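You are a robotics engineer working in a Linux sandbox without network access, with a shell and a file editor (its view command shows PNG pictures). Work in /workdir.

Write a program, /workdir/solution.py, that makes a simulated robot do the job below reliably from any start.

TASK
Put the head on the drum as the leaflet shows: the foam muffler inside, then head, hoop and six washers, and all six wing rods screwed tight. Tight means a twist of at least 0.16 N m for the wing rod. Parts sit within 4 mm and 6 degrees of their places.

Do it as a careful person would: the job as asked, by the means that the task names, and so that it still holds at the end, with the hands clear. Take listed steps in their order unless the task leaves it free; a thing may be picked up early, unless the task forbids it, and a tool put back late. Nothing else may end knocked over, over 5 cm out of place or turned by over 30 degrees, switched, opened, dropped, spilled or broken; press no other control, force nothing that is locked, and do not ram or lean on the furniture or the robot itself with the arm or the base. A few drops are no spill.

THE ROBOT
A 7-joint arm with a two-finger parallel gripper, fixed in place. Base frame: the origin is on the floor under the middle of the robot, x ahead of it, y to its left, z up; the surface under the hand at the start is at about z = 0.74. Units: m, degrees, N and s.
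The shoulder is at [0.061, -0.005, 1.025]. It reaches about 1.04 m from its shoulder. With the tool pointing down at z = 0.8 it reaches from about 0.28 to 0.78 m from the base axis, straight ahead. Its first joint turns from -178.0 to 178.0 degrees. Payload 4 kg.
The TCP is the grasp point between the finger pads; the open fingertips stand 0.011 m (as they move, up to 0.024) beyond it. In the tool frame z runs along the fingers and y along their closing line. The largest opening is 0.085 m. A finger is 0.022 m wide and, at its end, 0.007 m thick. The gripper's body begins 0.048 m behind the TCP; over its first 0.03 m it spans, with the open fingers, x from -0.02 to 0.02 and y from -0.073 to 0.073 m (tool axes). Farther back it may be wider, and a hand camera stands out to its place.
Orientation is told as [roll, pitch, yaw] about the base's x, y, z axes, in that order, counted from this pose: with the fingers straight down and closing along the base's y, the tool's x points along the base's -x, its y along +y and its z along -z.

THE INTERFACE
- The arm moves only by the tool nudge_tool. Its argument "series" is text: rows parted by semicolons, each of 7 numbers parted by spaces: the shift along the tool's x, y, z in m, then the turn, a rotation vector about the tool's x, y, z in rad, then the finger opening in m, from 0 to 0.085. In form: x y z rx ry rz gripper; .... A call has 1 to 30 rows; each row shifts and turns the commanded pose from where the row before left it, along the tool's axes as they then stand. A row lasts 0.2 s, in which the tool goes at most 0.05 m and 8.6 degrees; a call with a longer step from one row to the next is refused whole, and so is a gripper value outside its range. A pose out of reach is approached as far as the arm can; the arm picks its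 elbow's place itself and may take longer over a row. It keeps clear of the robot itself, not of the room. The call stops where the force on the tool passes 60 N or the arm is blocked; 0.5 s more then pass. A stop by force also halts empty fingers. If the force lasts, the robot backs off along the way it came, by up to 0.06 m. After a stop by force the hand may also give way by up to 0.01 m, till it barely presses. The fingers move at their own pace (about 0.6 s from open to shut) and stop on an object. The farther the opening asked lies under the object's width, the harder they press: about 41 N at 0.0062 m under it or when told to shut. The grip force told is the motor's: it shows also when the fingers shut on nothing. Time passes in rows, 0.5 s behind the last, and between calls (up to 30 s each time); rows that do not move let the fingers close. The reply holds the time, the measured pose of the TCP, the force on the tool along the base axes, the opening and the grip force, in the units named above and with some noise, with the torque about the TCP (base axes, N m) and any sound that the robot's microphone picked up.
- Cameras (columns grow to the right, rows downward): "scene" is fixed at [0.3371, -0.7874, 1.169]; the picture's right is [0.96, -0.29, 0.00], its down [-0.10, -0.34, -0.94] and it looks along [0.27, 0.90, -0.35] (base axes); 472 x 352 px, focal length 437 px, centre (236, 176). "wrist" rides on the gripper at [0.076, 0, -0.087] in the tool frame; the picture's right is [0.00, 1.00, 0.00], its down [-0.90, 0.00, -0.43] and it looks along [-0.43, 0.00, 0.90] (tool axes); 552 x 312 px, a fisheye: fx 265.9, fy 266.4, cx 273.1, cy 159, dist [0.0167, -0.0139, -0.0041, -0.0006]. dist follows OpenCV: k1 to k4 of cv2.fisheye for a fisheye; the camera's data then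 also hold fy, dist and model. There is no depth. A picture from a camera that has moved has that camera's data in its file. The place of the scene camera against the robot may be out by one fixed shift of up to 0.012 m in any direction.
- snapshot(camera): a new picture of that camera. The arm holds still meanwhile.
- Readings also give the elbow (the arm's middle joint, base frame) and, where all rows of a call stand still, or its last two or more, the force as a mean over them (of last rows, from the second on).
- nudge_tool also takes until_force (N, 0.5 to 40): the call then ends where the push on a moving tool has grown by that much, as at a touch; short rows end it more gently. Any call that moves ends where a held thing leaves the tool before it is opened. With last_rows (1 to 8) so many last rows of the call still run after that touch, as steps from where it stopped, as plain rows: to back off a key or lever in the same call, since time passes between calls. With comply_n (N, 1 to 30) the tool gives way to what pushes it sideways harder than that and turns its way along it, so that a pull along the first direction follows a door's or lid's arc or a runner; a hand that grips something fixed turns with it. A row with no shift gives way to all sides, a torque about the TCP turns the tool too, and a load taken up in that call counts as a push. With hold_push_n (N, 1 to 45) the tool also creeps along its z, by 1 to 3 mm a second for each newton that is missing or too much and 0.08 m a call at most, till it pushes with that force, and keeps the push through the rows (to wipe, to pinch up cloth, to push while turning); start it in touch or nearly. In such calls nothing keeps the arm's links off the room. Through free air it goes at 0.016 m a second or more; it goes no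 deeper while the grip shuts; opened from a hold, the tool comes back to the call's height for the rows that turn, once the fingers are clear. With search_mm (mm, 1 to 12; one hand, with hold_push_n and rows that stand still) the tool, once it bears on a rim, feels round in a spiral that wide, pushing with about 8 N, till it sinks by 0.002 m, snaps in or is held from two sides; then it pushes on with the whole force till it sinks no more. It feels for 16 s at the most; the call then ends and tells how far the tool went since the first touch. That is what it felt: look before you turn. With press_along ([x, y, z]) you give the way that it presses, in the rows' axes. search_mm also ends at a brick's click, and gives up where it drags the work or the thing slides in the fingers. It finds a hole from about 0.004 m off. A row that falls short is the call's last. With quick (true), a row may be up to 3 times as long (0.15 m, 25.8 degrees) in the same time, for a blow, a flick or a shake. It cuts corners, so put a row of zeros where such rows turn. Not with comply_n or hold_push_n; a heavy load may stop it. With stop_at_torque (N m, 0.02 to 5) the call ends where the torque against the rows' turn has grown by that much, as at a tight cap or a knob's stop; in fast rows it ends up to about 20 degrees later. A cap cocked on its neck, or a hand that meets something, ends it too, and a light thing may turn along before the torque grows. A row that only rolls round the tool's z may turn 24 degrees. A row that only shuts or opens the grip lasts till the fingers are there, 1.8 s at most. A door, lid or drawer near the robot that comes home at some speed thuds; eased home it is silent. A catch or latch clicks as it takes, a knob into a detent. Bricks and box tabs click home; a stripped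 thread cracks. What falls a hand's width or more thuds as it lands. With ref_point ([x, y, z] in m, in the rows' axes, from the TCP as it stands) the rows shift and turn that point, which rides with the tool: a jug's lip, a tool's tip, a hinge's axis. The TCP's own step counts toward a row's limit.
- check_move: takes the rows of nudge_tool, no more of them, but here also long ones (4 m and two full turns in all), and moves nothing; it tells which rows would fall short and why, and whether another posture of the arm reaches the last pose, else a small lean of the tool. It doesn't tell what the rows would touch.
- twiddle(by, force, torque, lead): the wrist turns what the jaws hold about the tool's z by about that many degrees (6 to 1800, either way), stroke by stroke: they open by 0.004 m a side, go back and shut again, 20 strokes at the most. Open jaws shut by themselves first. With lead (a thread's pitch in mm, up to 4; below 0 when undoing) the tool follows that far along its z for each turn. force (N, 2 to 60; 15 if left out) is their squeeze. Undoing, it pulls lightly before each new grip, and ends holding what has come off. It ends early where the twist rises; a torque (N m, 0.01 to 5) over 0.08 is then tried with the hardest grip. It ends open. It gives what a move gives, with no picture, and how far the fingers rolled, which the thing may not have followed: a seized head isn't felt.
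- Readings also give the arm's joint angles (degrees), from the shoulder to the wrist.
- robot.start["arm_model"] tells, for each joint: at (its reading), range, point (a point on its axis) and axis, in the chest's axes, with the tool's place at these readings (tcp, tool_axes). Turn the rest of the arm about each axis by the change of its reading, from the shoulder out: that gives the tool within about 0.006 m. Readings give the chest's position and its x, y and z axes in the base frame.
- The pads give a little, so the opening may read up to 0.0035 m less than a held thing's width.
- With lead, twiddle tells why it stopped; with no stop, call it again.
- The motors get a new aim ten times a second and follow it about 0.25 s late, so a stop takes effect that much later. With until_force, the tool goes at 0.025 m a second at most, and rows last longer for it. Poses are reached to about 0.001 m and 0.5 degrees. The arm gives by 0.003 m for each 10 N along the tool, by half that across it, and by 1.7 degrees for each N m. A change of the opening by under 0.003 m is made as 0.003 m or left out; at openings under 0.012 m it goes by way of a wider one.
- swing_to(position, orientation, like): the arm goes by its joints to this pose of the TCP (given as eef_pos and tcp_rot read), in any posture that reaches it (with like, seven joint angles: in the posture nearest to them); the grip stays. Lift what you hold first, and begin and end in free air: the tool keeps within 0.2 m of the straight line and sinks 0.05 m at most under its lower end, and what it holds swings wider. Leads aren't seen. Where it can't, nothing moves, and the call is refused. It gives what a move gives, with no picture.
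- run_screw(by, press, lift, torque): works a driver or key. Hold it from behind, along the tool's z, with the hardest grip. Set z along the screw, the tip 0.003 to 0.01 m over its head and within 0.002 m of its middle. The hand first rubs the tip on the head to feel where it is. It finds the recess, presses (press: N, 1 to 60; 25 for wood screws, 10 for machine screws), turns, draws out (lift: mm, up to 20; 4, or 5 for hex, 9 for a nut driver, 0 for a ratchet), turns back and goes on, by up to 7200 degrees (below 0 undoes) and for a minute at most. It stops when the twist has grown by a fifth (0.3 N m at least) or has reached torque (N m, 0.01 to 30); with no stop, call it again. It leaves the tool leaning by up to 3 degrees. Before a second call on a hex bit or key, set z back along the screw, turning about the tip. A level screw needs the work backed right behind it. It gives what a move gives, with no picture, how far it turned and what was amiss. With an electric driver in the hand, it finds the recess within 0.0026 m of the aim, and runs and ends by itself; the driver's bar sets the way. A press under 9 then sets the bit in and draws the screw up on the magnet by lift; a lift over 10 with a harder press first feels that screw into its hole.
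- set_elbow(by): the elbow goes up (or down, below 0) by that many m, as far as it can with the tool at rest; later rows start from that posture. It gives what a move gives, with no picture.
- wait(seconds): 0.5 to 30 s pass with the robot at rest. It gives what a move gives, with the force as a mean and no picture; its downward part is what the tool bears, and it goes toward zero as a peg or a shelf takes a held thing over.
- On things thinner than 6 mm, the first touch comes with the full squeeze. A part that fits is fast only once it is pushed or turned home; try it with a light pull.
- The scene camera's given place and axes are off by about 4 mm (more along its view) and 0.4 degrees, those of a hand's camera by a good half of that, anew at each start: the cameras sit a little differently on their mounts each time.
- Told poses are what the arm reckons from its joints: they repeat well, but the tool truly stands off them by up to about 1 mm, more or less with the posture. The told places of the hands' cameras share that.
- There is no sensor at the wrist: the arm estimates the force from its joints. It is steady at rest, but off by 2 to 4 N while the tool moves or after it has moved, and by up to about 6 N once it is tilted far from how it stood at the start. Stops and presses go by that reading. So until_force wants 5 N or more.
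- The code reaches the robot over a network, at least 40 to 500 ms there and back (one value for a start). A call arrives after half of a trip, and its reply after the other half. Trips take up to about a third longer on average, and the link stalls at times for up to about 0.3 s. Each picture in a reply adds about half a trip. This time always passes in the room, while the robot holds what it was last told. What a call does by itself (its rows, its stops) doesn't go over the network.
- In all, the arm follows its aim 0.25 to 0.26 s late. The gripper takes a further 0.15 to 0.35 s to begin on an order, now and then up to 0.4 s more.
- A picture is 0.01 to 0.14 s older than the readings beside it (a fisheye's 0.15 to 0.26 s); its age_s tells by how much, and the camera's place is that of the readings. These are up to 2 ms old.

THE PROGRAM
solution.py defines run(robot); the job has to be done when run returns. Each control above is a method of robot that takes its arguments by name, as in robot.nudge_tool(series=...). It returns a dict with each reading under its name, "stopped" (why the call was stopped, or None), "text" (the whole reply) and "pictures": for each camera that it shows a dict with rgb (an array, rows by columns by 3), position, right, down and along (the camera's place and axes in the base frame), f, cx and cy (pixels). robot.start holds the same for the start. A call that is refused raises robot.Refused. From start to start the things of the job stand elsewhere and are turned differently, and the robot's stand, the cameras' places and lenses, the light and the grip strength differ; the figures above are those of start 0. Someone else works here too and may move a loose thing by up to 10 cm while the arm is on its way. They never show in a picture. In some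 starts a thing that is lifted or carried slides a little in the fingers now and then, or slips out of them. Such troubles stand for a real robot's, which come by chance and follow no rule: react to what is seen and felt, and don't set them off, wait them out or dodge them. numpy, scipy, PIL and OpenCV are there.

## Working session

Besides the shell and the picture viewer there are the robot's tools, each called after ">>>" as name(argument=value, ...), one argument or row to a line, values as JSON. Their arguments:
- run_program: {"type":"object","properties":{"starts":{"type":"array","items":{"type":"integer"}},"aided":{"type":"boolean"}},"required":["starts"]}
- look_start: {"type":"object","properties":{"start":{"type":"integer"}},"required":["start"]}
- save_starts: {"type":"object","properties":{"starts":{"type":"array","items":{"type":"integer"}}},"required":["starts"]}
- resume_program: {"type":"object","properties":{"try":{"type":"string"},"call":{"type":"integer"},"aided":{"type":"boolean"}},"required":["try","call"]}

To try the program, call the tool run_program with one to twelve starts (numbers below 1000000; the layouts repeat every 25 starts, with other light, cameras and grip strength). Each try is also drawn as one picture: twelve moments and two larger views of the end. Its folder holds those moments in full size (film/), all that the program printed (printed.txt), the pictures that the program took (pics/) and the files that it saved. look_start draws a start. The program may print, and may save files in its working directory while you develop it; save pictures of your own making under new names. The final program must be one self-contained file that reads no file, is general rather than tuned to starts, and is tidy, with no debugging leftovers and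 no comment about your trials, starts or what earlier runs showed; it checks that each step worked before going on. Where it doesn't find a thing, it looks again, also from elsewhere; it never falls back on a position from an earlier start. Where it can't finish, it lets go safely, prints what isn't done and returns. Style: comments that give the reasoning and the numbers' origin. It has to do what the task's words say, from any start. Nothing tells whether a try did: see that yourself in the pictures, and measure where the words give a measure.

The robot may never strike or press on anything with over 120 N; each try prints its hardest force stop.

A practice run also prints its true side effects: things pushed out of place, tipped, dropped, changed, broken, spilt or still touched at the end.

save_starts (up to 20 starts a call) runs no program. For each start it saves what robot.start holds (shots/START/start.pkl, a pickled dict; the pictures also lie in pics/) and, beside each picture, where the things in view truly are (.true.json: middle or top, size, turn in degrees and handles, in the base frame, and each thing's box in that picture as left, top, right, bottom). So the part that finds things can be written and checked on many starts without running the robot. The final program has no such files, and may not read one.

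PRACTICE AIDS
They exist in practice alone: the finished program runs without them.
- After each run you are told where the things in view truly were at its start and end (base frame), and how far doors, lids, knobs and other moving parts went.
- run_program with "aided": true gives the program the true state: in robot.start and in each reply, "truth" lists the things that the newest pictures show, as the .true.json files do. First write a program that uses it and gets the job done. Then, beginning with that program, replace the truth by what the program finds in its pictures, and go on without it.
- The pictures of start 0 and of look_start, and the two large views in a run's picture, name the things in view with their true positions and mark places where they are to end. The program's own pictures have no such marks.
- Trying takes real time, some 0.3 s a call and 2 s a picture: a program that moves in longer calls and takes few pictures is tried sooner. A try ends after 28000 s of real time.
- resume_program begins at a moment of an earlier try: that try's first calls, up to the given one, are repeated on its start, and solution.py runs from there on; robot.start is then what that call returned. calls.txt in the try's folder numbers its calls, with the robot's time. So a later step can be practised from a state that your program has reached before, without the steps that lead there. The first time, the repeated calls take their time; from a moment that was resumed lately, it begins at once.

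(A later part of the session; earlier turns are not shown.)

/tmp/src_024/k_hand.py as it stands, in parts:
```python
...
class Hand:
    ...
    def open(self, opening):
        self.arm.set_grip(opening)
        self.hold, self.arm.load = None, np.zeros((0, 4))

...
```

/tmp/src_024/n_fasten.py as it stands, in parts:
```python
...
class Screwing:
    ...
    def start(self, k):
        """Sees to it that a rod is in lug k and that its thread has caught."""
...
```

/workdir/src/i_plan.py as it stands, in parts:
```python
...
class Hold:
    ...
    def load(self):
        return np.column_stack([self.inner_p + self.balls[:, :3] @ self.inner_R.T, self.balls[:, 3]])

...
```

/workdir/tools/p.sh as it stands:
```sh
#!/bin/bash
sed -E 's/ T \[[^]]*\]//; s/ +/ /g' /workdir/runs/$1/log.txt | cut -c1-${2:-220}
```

```bash
cd /workdir && for d in runs/024_start*; do echo "== $d"; grep -hE "MISHAP|REFUSED|Failed|=====.*(DONE|FAILED)" $d/log.txt | sed -E 's/ +/ /g' | cut -c1-200; done; tools/p.sh 025_start137 200 | sed -n 1,60p
```

```text
== runs/024_start125
MISHAP a thing slipped from the fingers t 532.6
 REFUSED [ 34. 31. -0. 81. 10. 56. 141.] [ -2. 57. 0. 30. -15. 90. -99.] [ -2. 57. 0. 30. -15. 90. -99.] [0.7408 0.0581 0.97 ] it found no way there; nothing moved
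===== DONE t 2588.4 cpu 161
== runs/024_start126
MISHAP the move was stopped: stopped in row 4: the held thing left the tool; the commanded pose is now the measured one t 306.9
MISHAP the move was stopped: stopped in row 13: the held thing left the tool; the commanded pose is now the measured one t 1004.9
MISHAP the move was stopped: stopped in row 13: the held thing left the tool; the commanded pose is now the measured one t 1054.1
MISHAP the move was stopped: stopped in row 13: the held thing left the tool; the commanded pose is now the measured one t 1116.3
MISHAP the move was stopped: stopped in row 13: the held thing left the tool; the commanded pose is now the measured one t 1200.8
MISHAP the move was stopped: stopped in row 13: the held thing left the tool; the commanded pose is now the measured one t 1292.8
MISHAP the move was stopped: stopped in row 13: the held thing left the tool; the commanded pose is now the measured one t 1377.7
MISHAP the move was stopped: stopped in row 13: the held thing left the tool; the commanded pose is now the measured one t 1438.1
MISHAP the move was stopped: stopped in row 13: the held thing left the tool; the commanded pose is now the measured one t 1528.8
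 raise Failed("the hoop is not on the head")
<run_path>.Failed: the hoop is not on the head
===== FAILED t 1532.1 cpu 433
== runs/024_start127
 REFUSED [ 6. 18. -42. 112. -101. -7. 101.] [ 28. 30. -25. 102. -46. 28. 80.] [66. 54. -0. 82. 65. 93. 41.] [0.3381 0.519 0.9733] it found no way there; nothing moved
 REFUSED [ 4. 15. -3. 85. -100. -8. 100.] [ 24. 15. -2. 85. -45. 26. 80.] [66. 15. 0. 85. 65. 93. 41.] [0.6245 0.384 1.2353] it found no way there; nothing moved
 REFUSED [ 51. 13. -4. 121. -136. -61. 56.] [ 55. 25. -3. 105. -73. -11. 55.] [65. 50. -0. 72. 55. 89. 53.] [0.4616 0.5332 1.0213] it found no way there; nothing moved
 REFUSED [ 51. 15. -4. 85. -87. -25. 53.] [ 56. 15. -2. 85. -40. 13. 54.] [65. 15. 0. 85. 55. 89. 53.] [0.3944 0.623 1.272 ] it found no way there; nothing moved
MISHAP the move was stopped: stopped in row 13: the held thing left the tool; the commanded pose is now the measured one t 1265.3
 raise Failed("a part of the drum is not in sight")
<run_path>.Failed: a part of the drum is not in sight
===== FAILED t 1589.3 cpu 501
== runs/024_start128
== runs/024_start130
MISHAP the fingers missed a thing t 491.0
MISHAP the fingers missed a thing t 617.6
MISHAP the move was stopped: stopped in row 4: the held thing left the tool; the commanded pose is now the measured one t 742.9
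 REFUSED [ 85. 12. -13. 116. -53. 8. 14.] [ 105. 11. 0. 123. -126. -35. 85.] [ 105. 11. 0. 123. -126. -35. 85.] [0.0879 0.442 0.97 ] it found no way there; nothing moved
 REFUSED [ 85. 12. -13. 116. -53. 8. 14.] [ 85. 15. 0. 85. -53. 8. 14.] [ 85. 15. 0. 85. -53. 8. 14.] [0.0853 0.7162 1.2977] it found no way there; nothing moved
 REFUSED [ 85. 12. -13. 116. -53. 8. 14.] [ 95. 9. -7. 115. -6. 26. -32.] [105. 5. 0. 115. 41. 44. -78.] [-0.0506 0.4645 0.9992] it found no way there; nothing moved
 REFUSED [ 85. 12. -13. 116. -53. 8. 14.] [ 85. 15. 0. 85. -53. 8. 14.] [ 85. 15. 0. 85. -53. 8. 14.] [0.0853 0.7162 1.2977] it found no way there; nothing moved
 REFUSED [ 85. 12. -13. 116. -53. 8. 14.] [ 82. 6. -25. 114. -135. -46. 99.] [ 82. 6. -25. 114. -135. -46. 99.] [0.0879 0.442 1.0378] it found no way there; nothing moved
 REFUSED [ 85. 12. -13. 116. -53. 8. 14.] [ 85. 15. 0. 85. -53. 8. 14.] [ 85. 15. 0. 85. -53. 8. 14.] [0.0853 0.7162 1.2977] it found no way there; nothing moved
 REFUSED [ 68. 16. -45. 122. 65. 46. -105.] [ 89. 17. -0. 102. 2. 49. -10.] [ 89. 17. -0. 102. 2. 49. -10.] [0.0765 0.4641 0.97 ] it found no way there; nothing moved
 REFUSED [ 67. 15. -1. 85. 66. 46. -105.] [ 89. 15. 0. 85. 2. 49. -10.] [ 89. 15. 0. 85. 2. 49. -10.] [0.0789 0.578 1.1118] it found no way there; nothing moved
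MISHAP the fingers missed a thing t 1038.3
 REFUSED [ 76. 26. -31. 110. 46. 27. -48.] [100. 20. 1. 110. 18. 16. -25.] [100. 20. 1. 110. 18. 16. -25.] [-0.0108 0.562 0.97 ] it found no way there; nothing moved
 REFUSED [ 74. 15. -1. 85. 47. 27. -48.] [100. 15. 0. 85. 18. 16. -25.] [100. 15. 0. 85. 18. 16. -25.] [-0.0423 0.6913 1.2471] it found no way there; nothing moved
 REFUSED [99. 33. 1. 76. 1. 59. -6.] [111. 40. 1. 83. 36. 67. -66.] [ 123. 46. -0. 89. 72. 74. -126.] [0.0351 0.5424 0.9228] it found no way there; nothing moved
 REFUSED [99. 33. 1. 76. 1. 59. -6.] [99. 15. 0. 85. 1. 59. -6.] [99. 15. 0. 85. 1. 59. -6.] [-0.019 0.525 1.0883] it found no way there; nothing moved
 REFUSED [99. 33. 1. 76. 1. 59. -6.] [111. 40. 1. 83. -54. -8. 24.] [ 123. 46. -0. 89. -108. -74. 53.] [-0.1935 0.7669 1.0392] it found no way there; nothing moved
 REFUSED [99. 33. 1. 76. 1. 59. -6.] [99. 15. 0. 85. 1. 59. -6.] [99. 15. 0. 85. 1. 59. -6.] [-0.019 0.525 1.0883] it found no way there; nothing moved
 REFUSED [109. 49. -25. 88. -96. -89. 51.] [ 89. 53. -12. 62. -63. 1. -16.] [ 69. 57. 0. 35. -30. 91. -83.] [-0.0454 0.8942 1.0258] it found no way there; nothing moved
 REFUSED [109. 49. -25. 88. -96. -89. 51.] [109. 15. 0. 85. -96. -89. 51.] [109. 15. 0. 85. -96. -89. 51.] [0.2139 0.4969 1.3427] it found no way there; nothing moved
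MISHAP the move was stopped: stopped in row 5: the held thing left the tool; the commanded pose is now the measured one t 1321.4
 REFUSED [96. 25. 4. 90. -1. 53. -6.] [108. 35. 2. 90. 32. 66. -66.] [ 120. 45. -0. 89. 64. 80. -127.] [0.0716 0.4882 0.9252] it found no way there; nothing moved
 REFUSED [96. 25. 4. 90. -1. 53. -6.] [96. 15. 0. 85. -1. 53. -6.] [96. 15. 0. 85. -1. 53. -6.] [-0.0044 0.5548 1.1007] it found no way there; nothing moved
 REFUSED [96. 25. 4. 90. -1. 53. -6.] [108. 35. 2. 90. -58. -13. 24.] [ 120. 45. -0. 89. -116. -80. 53.] [-0.1022 0.7544 1.0518] it found no way there; nothing moved
 REFUSED [96. 25. 4. 90. -1. 53. -6.] [96. 15. 0. 85. -1. 53. -6.] [96. 15. 0. 85. -1. 53. -6.] [-0.0044 0.5548 1.1007] it found no way there; nothing moved
 REFUSED [ 120. 45. 0. 88. 63. 80. -126.] [ 91. 63. 0. 23. 27. 108. 65.] [ 91. 63. 0. 23. 27. 108. 65.] [0.1836 0.6111 0.97 ] it found no way there; nothing moved
 REFUSED [ 120. 45. 0. 88. 63. 80. -126.] [ 120. 15. 0. 85. 63. 80. -126.] [ 120. 15. 0. 85. 63. 80. -126.] [0.0686 0.5243 1.2325] it found no way there; nothing moved
===== FAILED t 3656.5 cpu 389
== runs/024_start131
 REFUSED [-18. 19. 19. 113. 119. -38. -84.] [ -2. 37. 9. 87. 88. 25. -12.] [14. 55. -0. 61. 57. 89. 61.] [ 0.7764 -0.2471 1.039 ] it found no way there; nothing moved
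 REFUSED [-16. 15. 2. 85. 118. -38. -84.] [ -1. 15. 1. 85. 88. 25. -11.] [14. 15. 0. 85. 57. 89. 61.] [ 0.7491 -0.1503 1.3231] it found no way there; nothing moved
 REFUSED [-16. 15. 2. 85. 118. -38. -84.] [ 3. 31. 14. 56. 81. 34. 9.] [ 21. 48. 25. 27. 44. 107. 101.] [ 0.8171 -0.248 1.4125] it found no way there; nothing moved
 REFUSED [-15. 15. 2. 85. 118. -38. -84.] [ 3. 15. 1. 85. 81. 34. 9.] [ 21. 15. 0. 85. 44. 107. 101.] [ 0.7323 -0.1409 1.3051] it found no way there; nothing moved
 REFUSED [ -7. 29. 4. 95. 137. -34. -118.] [ 2. 45. 2. 72. 95. 33. -29.] [ 10. 60. 0. 50. 53. 100. 60.] [ 0.8747 -0.1637 1.0836] it found no way there; nothing moved
 REFUSED [ -4. 15. 3. 85. 136. -34. -116.] [ 3. 15. 2. 85. 94. 33. -28.] [ 10. 15. 0. 85. 53. 100. 60.] [ 0.7396 -0.1498 1.3425] it found no way there; nothing moved
 REFUSED [ -4. 15. 3. 85. 136. -34. -116.] [ 7. 32. 14. 58. 89. 40. -13.] [ 18. 49. 25. 31. 43. 113. 91.] [ 0.8161 -0.2186 1.4094] it found no way there; nothing moved
 REFUSED [ -2. 15. 2. 85. 135. -34. -116.] [ 8. 15. 1. 85. 89. 40. -13.] [ 18. 15. 0. 85. 43. 113. 91.] [ 0.7306 -0.1182 1.3335] it found no way there; nothing moved
 REFUSED [ -3. 15. 2. 85. 134. -34. -115.] [11. 34. 29. 58. 78. 38. -8.] [ 24. 52. 55. 31. 21. 109. 99.] [ 0.7945 -0.2686 1.3963] it found no way there; nothing moved
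 REFUSED [ -2. 15. 1. 85. 134. -34. -115.] [11. 15. 1. 85. 77. 38. -8.] [ 24. 15. 0. 85. 21. 109. 99.] [ 0.7353 -0.0595 1.2936] it found no way there; nothing moved
MISHAP there is no way to a place t 477.4
MISHAP the move was stopped: stopped in row 6: the force on the tool changed by as much as was asked; the commanded pose now lies on the row's line, as far along as the tool got t 1917.8
MISHAP the move was stopped: stopped in row 5: the force on the tool changed by as much as was asked; the commanded pose now lies on the row's line, as far along as the tool got t 1944.3
MISHAP the move was stopped: stopped in row 6: the force on the tool changed by as much as was asked; the commanded pose now lies on the row's line, as far along as the tool got t 1971.1
MISHAP the move was stopped: stopped in row 5: the force on the tool changed by as much as was asked; the commanded pose now lies on the row's line, as far along as the tool got t 1998.0
 raise Failed("a rod is not tight")
<run_path>.Failed: a rod is not tight
===== FAILED t 2002.0 cpu 148
== runs/024_start133
MISHAP there is no way to a place t 115.5
 REFUSED [-34. 13. 3. 122. 126. -50. -62.] [ 5. 32. 1. 97. 88. 23. -7.] [43. 51. -0. 71. 50. 95. 49.] [ 0.7553 -0.0756 1.0067] it found no way there; nothing moved
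 REFUSED [-31. 15. 4. 85. 125. -51. -62.] [ 6. 15. 2. 85. 87. 22. -6.] [43. 15. 0. 85. 50. 95. 49.] [ 0.7666 -0.0605 1.3221] it found no way there; nothing moved
 REFUSED [-31. 15. 4. 85. 125. -51. -62.] [11. 29. 15. 65. 84. 30. 11.] [ 53. 42. 25. 45. 43. 110. 84.] [ 0.8371 -0.1375 1.3642] it found no way there; nothing moved
 REFUSED [-29. 15. 3. 85. 124. -51. -61.] [12. 15. 1. 85. 84. 29. 12.] [ 53. 15. 0. 85. 43. 110. 84.] [ 0.756 -0.0213 1.3132] it found no way there; nothing moved
 REFUSED [-29. 15. 3. 85. 124. -51. -61.] [16. 31. 29. 65. 74. 27. 16.] [ 62. 47. 55. 45. 24. 104. 94.] [ 0.8311 -0.173 1.3496] it found no way there; nothing moved
 REFUSED [-27. 15. 2. 85. 124. -51. -62.] [17. 15. 1. 85. 74. 27. 16.] [ 62. 15. 0. 85. 24. 104. 94.] [0.7531 0.0669 1.2921] it found no way there; nothing moved
MISHAP there is no way to a place t 358.9
===== FAILED t 834.4 cpu 77
== runs/024_start137
 REFUSED [ 61. 14. -6. 119. -130. -53. 71.] [ 57. 25. -4. 106. -71. -4. 62.] [47. 47. -0. 80. 47. 94. 43.] [0.3965 0.5582 1.0037] it found no way there; nothing moved
 REFUSED [ 56. 15. -3. 85. -83. -17. 62.] [ 53. 15. -1. 85. -41. 20. 57.] [47. 15. 0. 85. 47. 94. 43.] [0.4041 0.6026 1.2462] it found no way there; nothing moved
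MISHAP there is no way to a place t 211.9
MISHAP the move was stopped: stopped in row 13: the held thing left the tool; the commanded pose is now the measured one t 493.9
MISHAP the move was stopped: stopped in row 13: the held thing left the tool; the commanded pose is now the measured one t 547.6
MISHAP the move was stopped: stopped in row 13: the held thing left the tool; the commanded pose is now the measured one t 606.9
MISHAP the move was stopped: stopped in row 13: the held thing left the tool; the commanded pose is now the measured one t 659.9
MISHAP the move was stopped: stopped in row 13: the held thing left the tool; the commanded pose is now the measured one t 722.6
MISHAP the move was stopped: stopped in row 13: the held thing left the tool; the commanded pose is now the measured one t 762.4
MISHAP the move was stopped: stopped in row 12: the held thing left the tool; the commanded pose is now the measured one t 825.9
MISHAP the move was stopped: stopped in row 13: the held thing left the tool; the commanded pose is now the measured one t 888.1
 raise Failed("the hoop is not on the head")
<run_path>.Failed: the hoop is not on the head
===== FAILED t 891.1 cpu 258
== runs/024_start139
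 REFUSED [-36. 36. -13. 81. 56. 16. -60.] [-54. 27. -6. 96. 92. -27. -57.] [-72. 19. 0. 111. 130. -69. -54.] [ 0.6154 -0.4206 1.0821] it found no way there; nothing moved
 REFUSED [-36. 15. 1. 85. 54. 17. -59.] [-54. 15. 0. 85. 92. -26. -57.] [-72. 15. 0. 85. 130. -69. -54.] [ 0.5759 -0.4803 1.3236] it found no way there; nothing moved
MISHAP the move was stopped: stopped in row 22: the held thing left the tool; the commanded pose is now the measured one t 456.0
 REFUSED [ 16. 5. 6. 122. 162. -35. -134.] [ 41. 29. 3. 103. 114. 29. -47.] [65. 53. -0. 83. 65. 93. 40.] [0.6799 0.3141 1.0539] it found no way there; nothing moved
 REFUSED [ 21. 15. 6. 85. 159. -36. -132.] [ 43. 15. 3. 85. 112. 28. -46.] [65. 15. 0. 85. 65. 93. 40.] [0.6762 0.3499 1.3851] it found no way there; nothing moved
 REFUSED [ 21. 15. 6. 85. 159. -36. -132.] [ 50. 27. 16. 79. 108. 29. -31.] [79. 39. 25. 73. 57. 93. 70.] [0.742 0.3626 1.3058] it found no way there; nothing moved
 REFUSED [ 24. 15. 4. 85. 156. -36. -130.] [ 51. 15. 2. 85. 106. 28. -30.] [79. 15. 0. 85. 57. 93. 70.] [0.6153 0.4379 1.3712] it found no way there; nothing moved
MISHAP the fingers missed a thing t 904.7
MISHAP the fingers missed a thing t 948.1
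MISHAP the fingers missed a thing t 998.9
 REFUSED [-20. 17. -1. 122. 118. -81. -43.] [ 6. 28. -1. 89. 66. 16. -6.] [ 32. 39. -0. 56. 15. 112. 30.] [0.792 0.0068 1.0921] it found no way there; nothing moved
 REFUSED [-20. 15. 0. 85. 118. -80. -42.] [ 6. 15. 0. 85. 66. 16. -6.] [ 32. 15. 0. 85. 15. 112. 30.] [ 0.7697 -0.0024 1.2898] it found no way there; nothing moved
MISHAP there is no way to a place t 1098.2
===== FAILED t 3604.9 cpu 1257
== runs/024_start140
===== DONE t 2603.3 cpu 177
== runs/024_start146
MISHAP the fingers missed a thing t 855.1
MISHAP the move was stopped: stopped in row 4: the held thing left the tool; the commanded pose is now the measured one t 1156.9
MISHAP the fingers missed a wing t 3310.5
MISHAP the fingers missed a wing t 3353.4
MISHAP the fingers missed a wing t 3395.9
MISHAP the fingers missed a wing t 3438.4
 raise Failed("a rod is not tight")
<run_path>.Failed: a rod is not tight
===== FAILED t 3442.7 cpu 187
== runs/024_start149
MISHAP there is no way to a place t 237.0
MISHAP the fingers missed a wing t 3177.9
MISHAP the fingers missed a wing t 3218.2
MISHAP the fingers missed a wing t 3257.6
MISHAP the fingers missed a wing t 3296.5
 raise Failed("a rod is not tight")
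<run_path>.Failed: a rod is not tight
===== FAILED t 3300.5 cpu 184
layout 12
elbow 0.3 [-33. 22. -64. 81. 20. 88. 151.] [-18. 15. -37. 82. 9. 86. 161.] dt 1.7 [-0.1 0.2 0.1] [0.1599, -0.0399, 1.4321] clock: 1.7
eef_pos: [0.4547, 0.068, 1.101]
tcp_rot: [0.0, 0.0, -0.1]
wrist_force: [-0.5, -0.2, -0.6]
ft_torque: [0.01, -0.37, -0.27]
opening: 0.0852
g
[ -30.4 57. -117.8 81.7 57. 117.6 175.6]
elbow 0.05 [ -30. 57. -118. 82. 57. 118. 176.] [ -30. 57. -118. 82. 57. 118. 176.] dt 0.9 [-0.3 0.3 0.2] [0.354, -0.1889, 1.2592] 
elbow 0.2 [ -30. 57. -118. 82. 57. 118. 176.] [ -30. 57. -118. 82. 57. 118. 176.] dt 0.8 [0. 0. 0.] [0.354, -0.1889, 1.2592] 
elbow 0.2 [ -30. 57. -118. 82. 57. 117. 175.] [ -30. 57. -118. 82. 57. 117. 175.] dt 0.8 [ 0. -0.1 0.1] [0.354, -0.1889, 1.2592] 
elbow 0.2 [20. 11. 13. 84. -3. 85. 37.] [20. 11. 13. 84. -3. 85. 37.] dt 1.0 [ 0.2 -0.2 -0.3] [0.141, 0.024, 1.4369] 
elbow 0.2 [20. 11. 13. 84. -3. 85. 37.] [20. 11. 13. 84. -3. 85. 37.] dt 0.9 [0. 0. 0.1] [0.141, 0.024, 1.4369] 
 | p [0.4526 0.0695 1.0992] err [-2.2 1.7 -1.7] F [-1.2 3. -0.3] op 0.0852 0.0 q [20 11 13 84 -3 85 37] t 12.7 
 SWING [20. 11. 13. 84. -3. 85. 37.] -> [-34. 50. 4. 19. 9. 111. -87.] 9s rows would give [-21. 57. 36. 56. -19. 73. -79.]
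 SWING [-60. 42. -26. 90. 26. 41. -16.] -> [-54. 46. -1. 53. -12. 84. 101.] 8s rows would give [-74. 60. -53. 62. 34. 74. 77.]
cal 12 0.13199909736864393 [-0.0006 0.0003 -0.0004 -0.0011 0.0037 -0.0014 0.0062 0.0069 0.0057]
===== head t 39.8 cpu 2
 round 0.91 [0.6806 0.1599 0.8 ] -0.08 tilt 0.0
 located head shot 5 [0.0223 0.295 0.8 ] true-model [-0.6 0.1 0.5] tilt 0/0.0 yaw 0.1 | free 0.91 [ 0.2 -0. -0.8] tilt 0.7
PLAN head az -60 dip 23 to 30
 down floor 0.0245 off [ 0.0006 -0.0007 0.0006] | p [0.6229 0.2604 0.8015] err [ 0.6 -0.7 0.6] F [-2.4 -0.9 1.1] op 0.036 0.0 q [ 61 80 31 51 32 80 -32] t 60.5 
 shut | p [0.6224 0.2608 0.8011] err [ 0.1 -0.3 0.2] F [0.4 0.2 0.7] op 0.018 20.6 q [ 61 80 31 51 32 80 -32] t 61.6 
 lifted | p [0.6224 0.2612 0.931 ] err [0.1 0.1 0.1] F [-0.3 0.3 -1.9] op 0.0136 21.2 q [ 62 68 32 54 34 84 -24] t 64.6 
MISHAP there is no way to a place t 66.3
 round 0.92 [0.6837 0.1551 0.8 ] 0.0 tilt 0.0
 located head shot 7 [0.0255 0.2901 0.8 ] true-model [-0.7 -0.1 0.5] tilt 0/0.0 yaw -0.0 | free 0.92 [ 0.2 -0. -0.4] tilt 0.6
PLAN head az -60 dip 23 to 30
 down floor 0.0243 off [-0.0003 0. -0.0008] | p [0.625 0.2562 0.8001] err [-0.3 0. -0.8] F [-1.1 0.4 -1.4] op 0.0364 0.1 q [ 61 79 29 52 34 80 -33] t 101.5 
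 shut | p [0.625 0.2562 0.8008] err [-0.3 0. -0.1] F [-1.3 -1.9 1.7] op 0.0176 20.5 q [ 61 79 29 52 34 80 -33] t 102.7 
 lifted | p [0.6248 0.2564 0.9308] err [-0.5 0.2 -0.1] F [-1.2 -0.2 -2.7] op 0.0136 21.2 q [ 62 67 31 55 36 84 -25] t 105.6 
MISHAP there is no way to a place t 107.4
 round 0.91 [0.6875 0.1495 0.8 ] 0.05 tilt 0.0
 located head shot 9 [0.0292 0.2846 0.8 ] true-model [-0.5 -0.5 0.5] tilt 0/0.0 yaw -0.0 | free 0.91 [ 0.2 -0. -0.7] tilt 0.6
PLAN head az -64 dip 23 to 30
 down floor 0.0178 off [0.0004 0.0006 0.0001] | p [0.6366 0.255 0.801 ] err [0.4 0.6 0.1] F [-0.3 -0.7 1.7] op 0.036 0.0 q [ 56 82 27 42 34 87 -31] t 141.1 
 shut | p [0.6362 0.2548 0.8012] err [0. 0.4 0.3] F [-2.1 -0.4 0.4] op 0.0176 20.6 q [ 57 83 27 41 34 88 -31] t 142.3 
 lifted | p [0.6364 0.255 0.9313] err [0.2 0.6 0.4] F [-1.8 -0.5 0.2] op 0.0136 20.8 q [ 57 70 28 45 36 92 -22] t 145.2 
MISHAP there is no way to a place t 147.0
 round 0.91 [0.691 0.1448 0.8 ] 0.06 tilt 0.0
 located head shot 11 [0.0328 0.2798 0.8 ] true-model [-1. -0.8 0.5] tilt 0/0.0 yaw 0.9 | free 0.91 [ 0.3 -0.1 -0.4] tilt 0.6
PLAN head az -60 dip 23 to 30
 down floor 0.0125 off [-0.0004 0.0001 -0.0001] | p [0.6321 0.2459 0.8008] err [-0.4 0.1 -0.1] F [-1.2 1.4 -0.2] op 0.0356 0.0 q [ 58 78 25 53 38 80 -35] t 180.8 
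 shut | p [0.632 0.246 0.8012] err [-0.5 0.2 0.3] F [-1.1 1.1 -0.2] op 0.0176 20.7 q [ 58 78 25 53 38 80 -35] t 182.0 
 lifted | p [0.6322 0.2461 0.9308] err [-0.3 0.3 -0.1] F [-1.8 -0.7 -1.9] op 0.0136 20.8 q [ 59 66 26 56 40 84 -26] t 184.9 
MISHAP there is no way to a place t 186.7
 round 0.91 [0.6932 0.1402 0.8 ] -0.01 tilt 0.0
 located head shot 13 [0.035 0.2753 0.8 ] true-model [-0.2 -0.2 0.5] tilt 0/0.0 yaw 1.0 | free 0.91 [ 0.1 -0. -0.6] tilt 0.4
PLAN head az -60 dip 23 to 30
 down floor 0.0086 off [-0.0003 -0.0001 -0.0003] | p [0.6346 0.2412 0.8006] err [-0.3 -0.1 -0.3] F [-1.1 0.3 -1.1] op 0.0364 0.0 q [ 58 78 24 54 39 79 -35] t 220.2 
 shut | p [0.6345 0.241 0.8011] err [-0.4 -0.3 0.2] F [-0.2 0.2 -0.6] op 0.0176 21.0 q [ 58 78 24 54 40 79 -35] t 221.5 
 lifted | p [0.6346 0.2412 0.9309] err [-0.3 -0.1 -0. ] F [-2.1 -1.1 -1.5] op 0.0136 21.0 q [ 58 65 25 56 41 84 -26] t 224.5 
MISHAP there is no way to a place t 226.2
 round 0.91 [0.6969 0.1346 0.8 ] 0.01 tilt 0.0
 located head shot 15 [0.0387 0.2697 0.8 ] true-model [-0.9 -0.6 0.5] tilt 0/0.0 yaw -0.0 | free 0.91 [ 0.1 -0. -0.5] tilt 0.5
PLAN head az -60 dip 23 to 30
 down floor 0.0019 off [-0.0003 0. 0.0002] | p [0.6382 0.2357 0.8011] err [-0.3 0. 0.2] F [-0.2 -1.5 -1. ] op 0.0364 0.0 q [ 57 78 24 54 40 79 -35] t 259.5 
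 shut | p [0.6383 0.2356 0.8016] err [-0.2 -0.1 0.7] F [-0.1 -0.9 0.8] op 0.0176 21.0 q [ 57 78 24 54 40 79 -35] t 260.7 
 lifted | p [0.6378 0.2358 0.9309] err [-0.7 0.1 -0. ] F [ 0.3 -0.9 -4.9] op 0.0136 20.9 q [ 58 65 25 57 42 84 -27] t 263.6 
```

```bash
cd /workdir && grep -h "rows gave" runs/024_start*/log.txt | sed -E 's/ +/ /g' | head -40; echo; grep -h "SWING" runs/024_start*/log.txt | wc -l; grep -h "SWING" runs/024_start125/log.txt runs/024_start140/log.txt runs/024_start146/log.txt | sed -E 's/ +/ /g' | head -60; python3 -c "
import pickle;s=pickle.load(open('shots/0/start.pkl','rb'));print(s['arm_model'])"
```

```text
 rows gave [ 47. 5. 27. 133. 9. 33. -44.] plan [ 18. 6. -5. 132. 14. 34. -50.]
 rows gave [-46. 44. -76. 130. 35. 20. 31.] plan [ 9. 19. 4. 131. 114. -40. -49.]
 rows gave [ 45. 5. 24. 133. 10. 33. -45.] plan [ 17. 6. -6. 132. 15. 34. -50.]
 rows gave [ 57. 7. 30. 131. 7. 33. -43.] plan [ 24. 7. -7. 130. 15. 35. -52.]
 rows gave [-92. 34. -80. 120. 12. 53. 82.] plan [-40. 12. -5. 122. -25. 58. 126.]
 rows gave [ 93. 22. 7. 116. 22. 6. -30.] plan [112. 25. 34. 116. -55. 11. 45.]
 rows gave [ 75. 6. -33. 114. 46. 47. -83.] plan [170. 44. 111. 117. -46. 49. 8.]
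 rows gave [ 61. 17. -57. 71. 30. 66. -26.] plan [ 82. 12. -24. 71. 14. 63. -15.]
 rows gave [ 55. 72. -85. 33. -134. -94. 72.] plan [ 74. 57. 18. 36. -44. 94. -79.]
 rows gave [ 120. 45. -0. 89. 64. 80. -127.] plan [ 147. 53. 48. 90. 33. 57. -106.]
 rows gave [ 47. 4. 36. 134. 8. 33. -41.] plan [ 18. 4. 4. 133. 13. 33. -47.]
 rows gave [ 87. 44. 64. 103. 126. -53. -139.] plan [ 25. 36. -34. 101. 33. 41. -33.]
 rows gave [ 46. 4. 35. 134. 8. 33. -41.] plan [ 15. 4. 1. 133. 13. 33. -47.]
 rows gave [ 1. 25. -46. 122. 5. 7. 24.] plan [ -4. 28. -55. 122. 42. 10. -11.]
 rows gave [66. 64. 53. 59. -3. 84. 76.] plan [54. 58. 21. 59. 22. 86. 60.]

364
 SWING [ 52. 15. -2. 82. 0. 83. 127.] -> [-14. 35. 2. 52. 11. 94. -93.] 15s rows would give [ 15. 55. 61. 79. -37. 68. -65.]
 SWING [-42. 34. -25. 106. 26. 33. -20.] -> [-35. 36. -1. 72. -12. 75. 103.] 8s rows would give [-62. 54. -56. 80. 34. 66. 72.]
 SWING [ 21. 20. 27. 125. -23. 26. 23.] -> [-9. 23. 0. 91. 0. 65. -6.] 11s rows would give [ 12. 37. 31. 103. -25. 47. 17.]
 SWING [ 37. 56. 2. 35. 3. 78. -26.] -> [ -4. 30. -1. 101. 92. -55. 35.] 15s rows would give [-31. 70. -43. 104. 81. -26. 86.]
 SWING [ 34. 60. -21. 112. -73. -98. 104.] -> [ 1. 35. 1. 72. -1. 62. 1.] 11s rows would give [ -25. 45. -53. 70. -140. -70. 154.]
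 SWING [ 19. 41. -10. 74. 7. 66. 0.] -> [ 21. 16. -1. 108. -20. 37. 44.] 5s rows would give [ 7. 39. -20. 119. 5. 3. 27.]
 SWING [ 9. 38. -18. 119. -28. 3. 60.] -> [ 27. 16. -3. 109. -19. 36. 43.] 3s rows would give [ 17. 38. -18. 120. -28. 2. 59.]
 SWING [ 34. 41. -4. 93. 5. 44. 116.] -> [ 4. 11. 2. 123. 125. -27. -96.] 14s rows would give [-28. 49. -42. 132. -16. -21. 61.]
 SWING [60. 45. 9. 86. -8. 37. 2.] -> [ 60. 55. 3. 35. 12. 96. -117.] 14s rows would give [ 74. 64. 42. 52. -22. 78. -105.]
 SWING [ -4. 68. -32. 55. -27. 82. -65.] -> [ 0. 9. -3. 116. 135. -52. -80.] 14s rows would give [-25. 48. -38. 130. 81. -7. -7.]
 SWING [ -5. 41. -10. 130. 86. -28. -15.] -> [ 22. 10. -1. 112. -12. 53. 67.] 11s rows would give [ -8. 39. -44. 124. 41. 24. 18.]
 SWING [-37. 62. -60. 139. -8. -23. 80.] -> [60. 62. -1. 35. 44. 96. 74.] 9s rows would give [71. 68. 35. 45. 13. 80. 78.]
 SWING [ 40. 52. -10. 67. 9. 60. -9.] -> [ 27. 49. 0. 50. -24. 82. 95.] 10s rows would give [ 11. 60. -41. 58. 12. 67. 80.]
 SWING [ 26. 52. -1. 58. -24. 72. 100.] -> [69. 61. 1. 64. 72. 88. 54.] 8s rows would give [84. 75. 36. 63. 43. 69. 57.]
 SWING [ 33. 28. 1. 128. 29. 22. -95.] -> [ 47. 7. -4. 120. 31. 52. -98.] 4s rows would give [ 68. 33. 24. 134. 48. 14. -123.]
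 SWING [ 32. 31. -11. 125. 41. 20. -76.] -> [ 61. 9. 2. 126. -125. -32. 87.] 10s rows would give [ 94. 48. 49. 138. 18. -20. -72.]
 SWING [ 58. 34. 21. 117. -32. 21. 25.] -> [ 50. 19. 0. 103. 25. 50. -66.] 7s rows would give [ 83. 43. 50. 115. -33. 25. -18.]
 SWING [-36. 56. -87. 95. 56. 85. 39.] -> [ 5. 48. 0. 47. -0. 85. -3.] 7s rows would give [-14. 59. -57. 52. 47. 87. -26.]
 SWING [ 33. 37. 0. 82. 0. 62. -35.] -> [ 33. 31. -0. 81. 10. 56. 141.] 20s rows would give [ 12. 42. -38. 88. 44. 53. 114.]
 SWING [ 35. 36. 2. 89. 11. 44. 139.] -> [ -2. 57. 2. 30. -16. 90. -98.] 19s rows would give [ 10. 60. 43. 39. -51. 91. -85.]
 SWING [ 12. 35. -20. 84. 13. 63. -92.] -> [31. 35. -2. 71. 1. 74. 4.] 7s rows would give [ 10. 46. -42. 77. 31. 69. -18.]
 SWING [-15. 52. -70. 79. 48. 81. 52.] -> [ 0. 43. -0. 57. 0. 80. -58.] 8s rows would give [-13. 48. -31. 62. 24. 75. -73.]
 SWING [ 0. 44. 0. 63. 0. 72. -58.] -> [30. 43. -3. 57. 2. 80. 59.] 8s rows would give [ 17. 50. -34. 63. 26. 74. 44.]
 SWING [-22. 58. -55. 50. 44. 88. 69.] -> [10. 44. -0. 56. 0. 81. 52.] 4s rows would give [-10. 54. -51. 60. 40. 81. 29.]
 SWING [ -3. 60. -59. 47. 48. 90. 67.] -> [-13. 28. -1. 84. 1. 68. 74.] 4s rows would give [-45. 44. -59. 87. 39. 71. 43.]
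 SWING [-39. 48. -66. 82. 44. 77. 56.] -> [ 7. 15. 0. 104. -0. 61. -5.] 5s rows would give [-30. 24. -51. 105. 21. 61. -26.]
 SWING [-32. 40. -64. 96. 39. 69. -57.] -> [ 5. 48. -0. 47. 0. 85. -3.] 5s rows would give [-13. 58. -60. 48. 47. 91. -25.]
 SWING [ 15. 33. -16. 81. 9. 68. -89.] -> [18. 32. -0. 77. 0. 71. -2.] 6s rows would give [ -1. 39. -33. 81. 22. 67. -19.]
 SWING [-13. 46. -31. 59. 22. 80. -72.] -> [ -9. 58. -1. 27. 1. 95. 130.] 12s rows would give [-19. 64. -58. 30. 50. 98. 117.]
 SWING [-21. 58. -52. 50. 42. 87. 8.] -> [10. 44. -0. 56. 0. 81. 52.] 4s rows would give [-11. 55. -59. 56. 45. 88. 28.]
 SWING [ 0. 56. -44. 48. 35. 85. -20.] -> [-13. 28. -2. 84. 1. 68. 74.] 6s rows would give [-46. 43. -62. 84. 38. 76. 43.]
 SWING [-32. 40. -46. 83. 30. 69. -39.] -> [ 7. 15. -0. 104. 0. 61. -4.] 4s rows would give [-34. 27. -59. 105. 26. 63. -32.]
 SWING [ -2. 66. -46. 24. 42. 97. 50.] -> [ 5. 39. -1. 67. 1. 59. 87.] 4s rows would give [-19. 52. -52. 73. 49. 60. 57.]
 SWING [ 40. 12. -7. 85. 2. 83. 133.] -> [ -4. 23. 2. 71. 11. 87. -97.] 15s rows would give [ 25. 42. 50. 97. -23. 55. -73.]
 SWING [-37. 27. -27. 121. 28. 26. -25.] -> [-29. 26. -2. 89. -11. 68. 105.] 9s rows would give [-63. 50. -62. 96. 36. 59. 67.]
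 SWING [ -7. 30. -29. 106. 4. 26. 28.] -> [ -7. 20. -1. 103. -27. 46. 71.] 5s rows would give [-32. 31. -38. 108. 1. 30. 49.]
 SWING [ 46. 24. 40. 117. -29. 35. 27.] -> [ 8. 26. 0. 88. -0. 67. -8.] 14s rows would give [ 34. 40. 42. 99. -32. 54. 21.]
 SWING [ 4. 62. -6. 114. 54. -84. 90.] -> [ 55. 46. 0. 104. -89. -81. 120.] 11s rows would give [ 40. 65. -22. 101. -77. -99. 109.]
 SWING [ 61. 59. -1. 103. -93. -84. 108.] -> [10. 30. 0. 81. 0. 58. -1.] 11s rows would give [ 41. 37. 55. 82. -36. 66. 26.]
 SWING [ 36. 46. -8. 64. 6. 70. -14.] -> [ 55. 20. 1. 102. 22. 42. -54.] 5s rows would give [ 66. 40. 17. 113. 26. 10. -65.]
 SWING [ 64. 40. 15. 113. 32. 11. -71.] -> [ 52. 18. -0. 113. 16. 14. -21.] 5s rows would give [ 74. 45. 30. 123. 33. -25. -48.]
 SWING [ 58. 37. 2. 108. -2. 23. -4.] -> [ 20. 30. 0. 106. 117. -61. -54.] 16s rows would give [-21. 81. -74. 109. 50. 27. 44.]
 SWING [ 61. 31. 7. 123. 20. 24. -89.] -> [ 32. 10. -3. 112. -12. 52. 65.] 10s rows would give [ 3. 39. -45. 124. 44. 25. 15.]
 SWING [ 61. 29. 18. 131. 8. 18. -77.] -> [ 66. 7. 0. 120. 30. 53. -100.] 4s rows would give [ 92. 37. 36. 134. 16. 10. -94.]
 SWING [ 14. 35. -40. 122. 41. 35. -46.] -> [ 19. 8. -3. 117. -22. 43. 58.] 9s rows would give [-12. 38. -48. 128. 56. 15. -13.]
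 SWING [ -4. 30. -25. 106. -0. 26. 32.] -> [ -7. 20. -1. 103. -26. 46. 70.] 4s rows would give [-30. 31. -34. 108. -3. 30. 52.]
 SWING [22. 46. 5. 60. -4. 74. 48.] -> [ 35. 34. 2. 74. -1. 72. -87.] 9s rows would give [ 53. 39. 34. 80. -22. 68. -71.]
 SWING [ 38. 36. -3. 84. 2. 60. -40.] -> [ 36. 38. 0. 65. -0. 76. 144.] 22s rows would give [ 14. 51. -45. 73. 36. 71. 119.]
 SWING [ 37. 42. 2. 73. -1. 64. 144.] -> [ 19. 23. 1. 92. -0. 65. -17.] 10s rows would give [ 48. 30. 46. 97. -24. 62. 6.]
 SWING [-23. 50. -79. 94. 50. 79. 43.] -> [15. 48. 0. 46. 0. 85. -9.] 7s rows would give [ -2. 57. -48. 52. 39. 84. -28.]
 SWING [ 28. 37. -11. 79. 7. 65. -94.] -> [43. 38. -0. 65. -0. 76. 2.] 7s rows would give [ 26. 46. -34. 71. 26. 70. -15.]
 SWING [ 1. 46. -20. 63. 15. 73. -74.] -> [41. 48. -2. 47. 2. 85. 54.] 9s rows would give [ 24. 58. -49. 55. 40. 82. 34.]
 SWING [-14. 59. -60. 52. 48. 89. 66.] -> [20. 45. -1. 53. 1. 82. 46.] 4s rows would give [ -0. 56. -54. 58. 43. 83. 23.]
 SWING [ 10. 61. -52. 40. 44. 91. 71.] -> [-3. 26. -1. 87. 0. 67. 67.] 4s rows would give [-32. 39. -51. 91. 32. 66. 40.]
 SWING [-30. 52. -73. 83. 50. 81. 51.] -> [ 19. 16. -1. 103. 0. 61. -14.] 6s rows would give [-20. 27. -57. 103. 25. 63. -40.]
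 SWING [-22. 43. -68. 94. 42. 72. -54.] -> [15. 48. 0. 46. -0. 85. -8.] 6s rows would give [ -4. 59. -60. 48. 48. 92. -30.]
 SWING [ 21. 37. -23. 75. 15. 71. -100.] -> [26. 34. -2. 73. 1. 73. -4.] 7s rows would give [ 5. 43. -42. 77. 29. 71. -24.]
 SWING [ -2. 46. -27. 60. 19. 79. -76.] -> [ 0. 54. -1. 35. 1. 91. 125.] 12s rows would give [-13. 62. -57. 37. 48. 95. 109.]
 SWING [-10. 55. -42. 51. 34. 84. -1.] -> [19. 45. -1. 53. 1. 82. 46.] 4s rows would give [ 1. 54. -51. 54. 39. 86. 25.]
 SWING [ 13. 57. -35. 42. 29. 86. -15.] -> [-3. 26. -1. 87. 1. 67. 67.] 6s rows would give [-33. 37. -52. 88. 30. 70. 42.]
{'at': [13.76, 24.87, 38.63, 79.45, -15.41, 80.96, -155.35], 'range': [[-175.0, 175.0], [-126.0, 126.0], [-175.0, 175.0], [2.0, 145.0], [-175.0, 175.0], [-117.0, 117.0], [-175.0, 175.0]], 'point': [[0.06, 0.0, -0.1284], [0.0613, -0.0052, 0.0], [0.1487, 0.0096, 0.1909], [0.237, 0.0364, 0.3801], [0.4264, -0.0438, 0.3457], [0.5215, -0.0873, 0.3291], [0.5216, -0.0872, 0.1617]], 'axis': [[0.0, 0.0, 1.0], [-0.2379, 0.9713, 0.0], [-0.4084, -0.1, -0.9073], [0.3643, 0.8935, -0.2625], [-0.8976, 0.412, 0.1568], [0.4172, 0.9088, -0.0001], [-0.0003, 0.0003, 1.0]], 'slides': [False, False, False, False, False, False, False], 'tcp': [0.5217, -0.0872, 0.0196], 'tool_axes': [[-1.0, 0.0001, -0.0003], [0.0001, 1.0, -0.0003], [0.0003, -0.0003, -1.0]]}
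```

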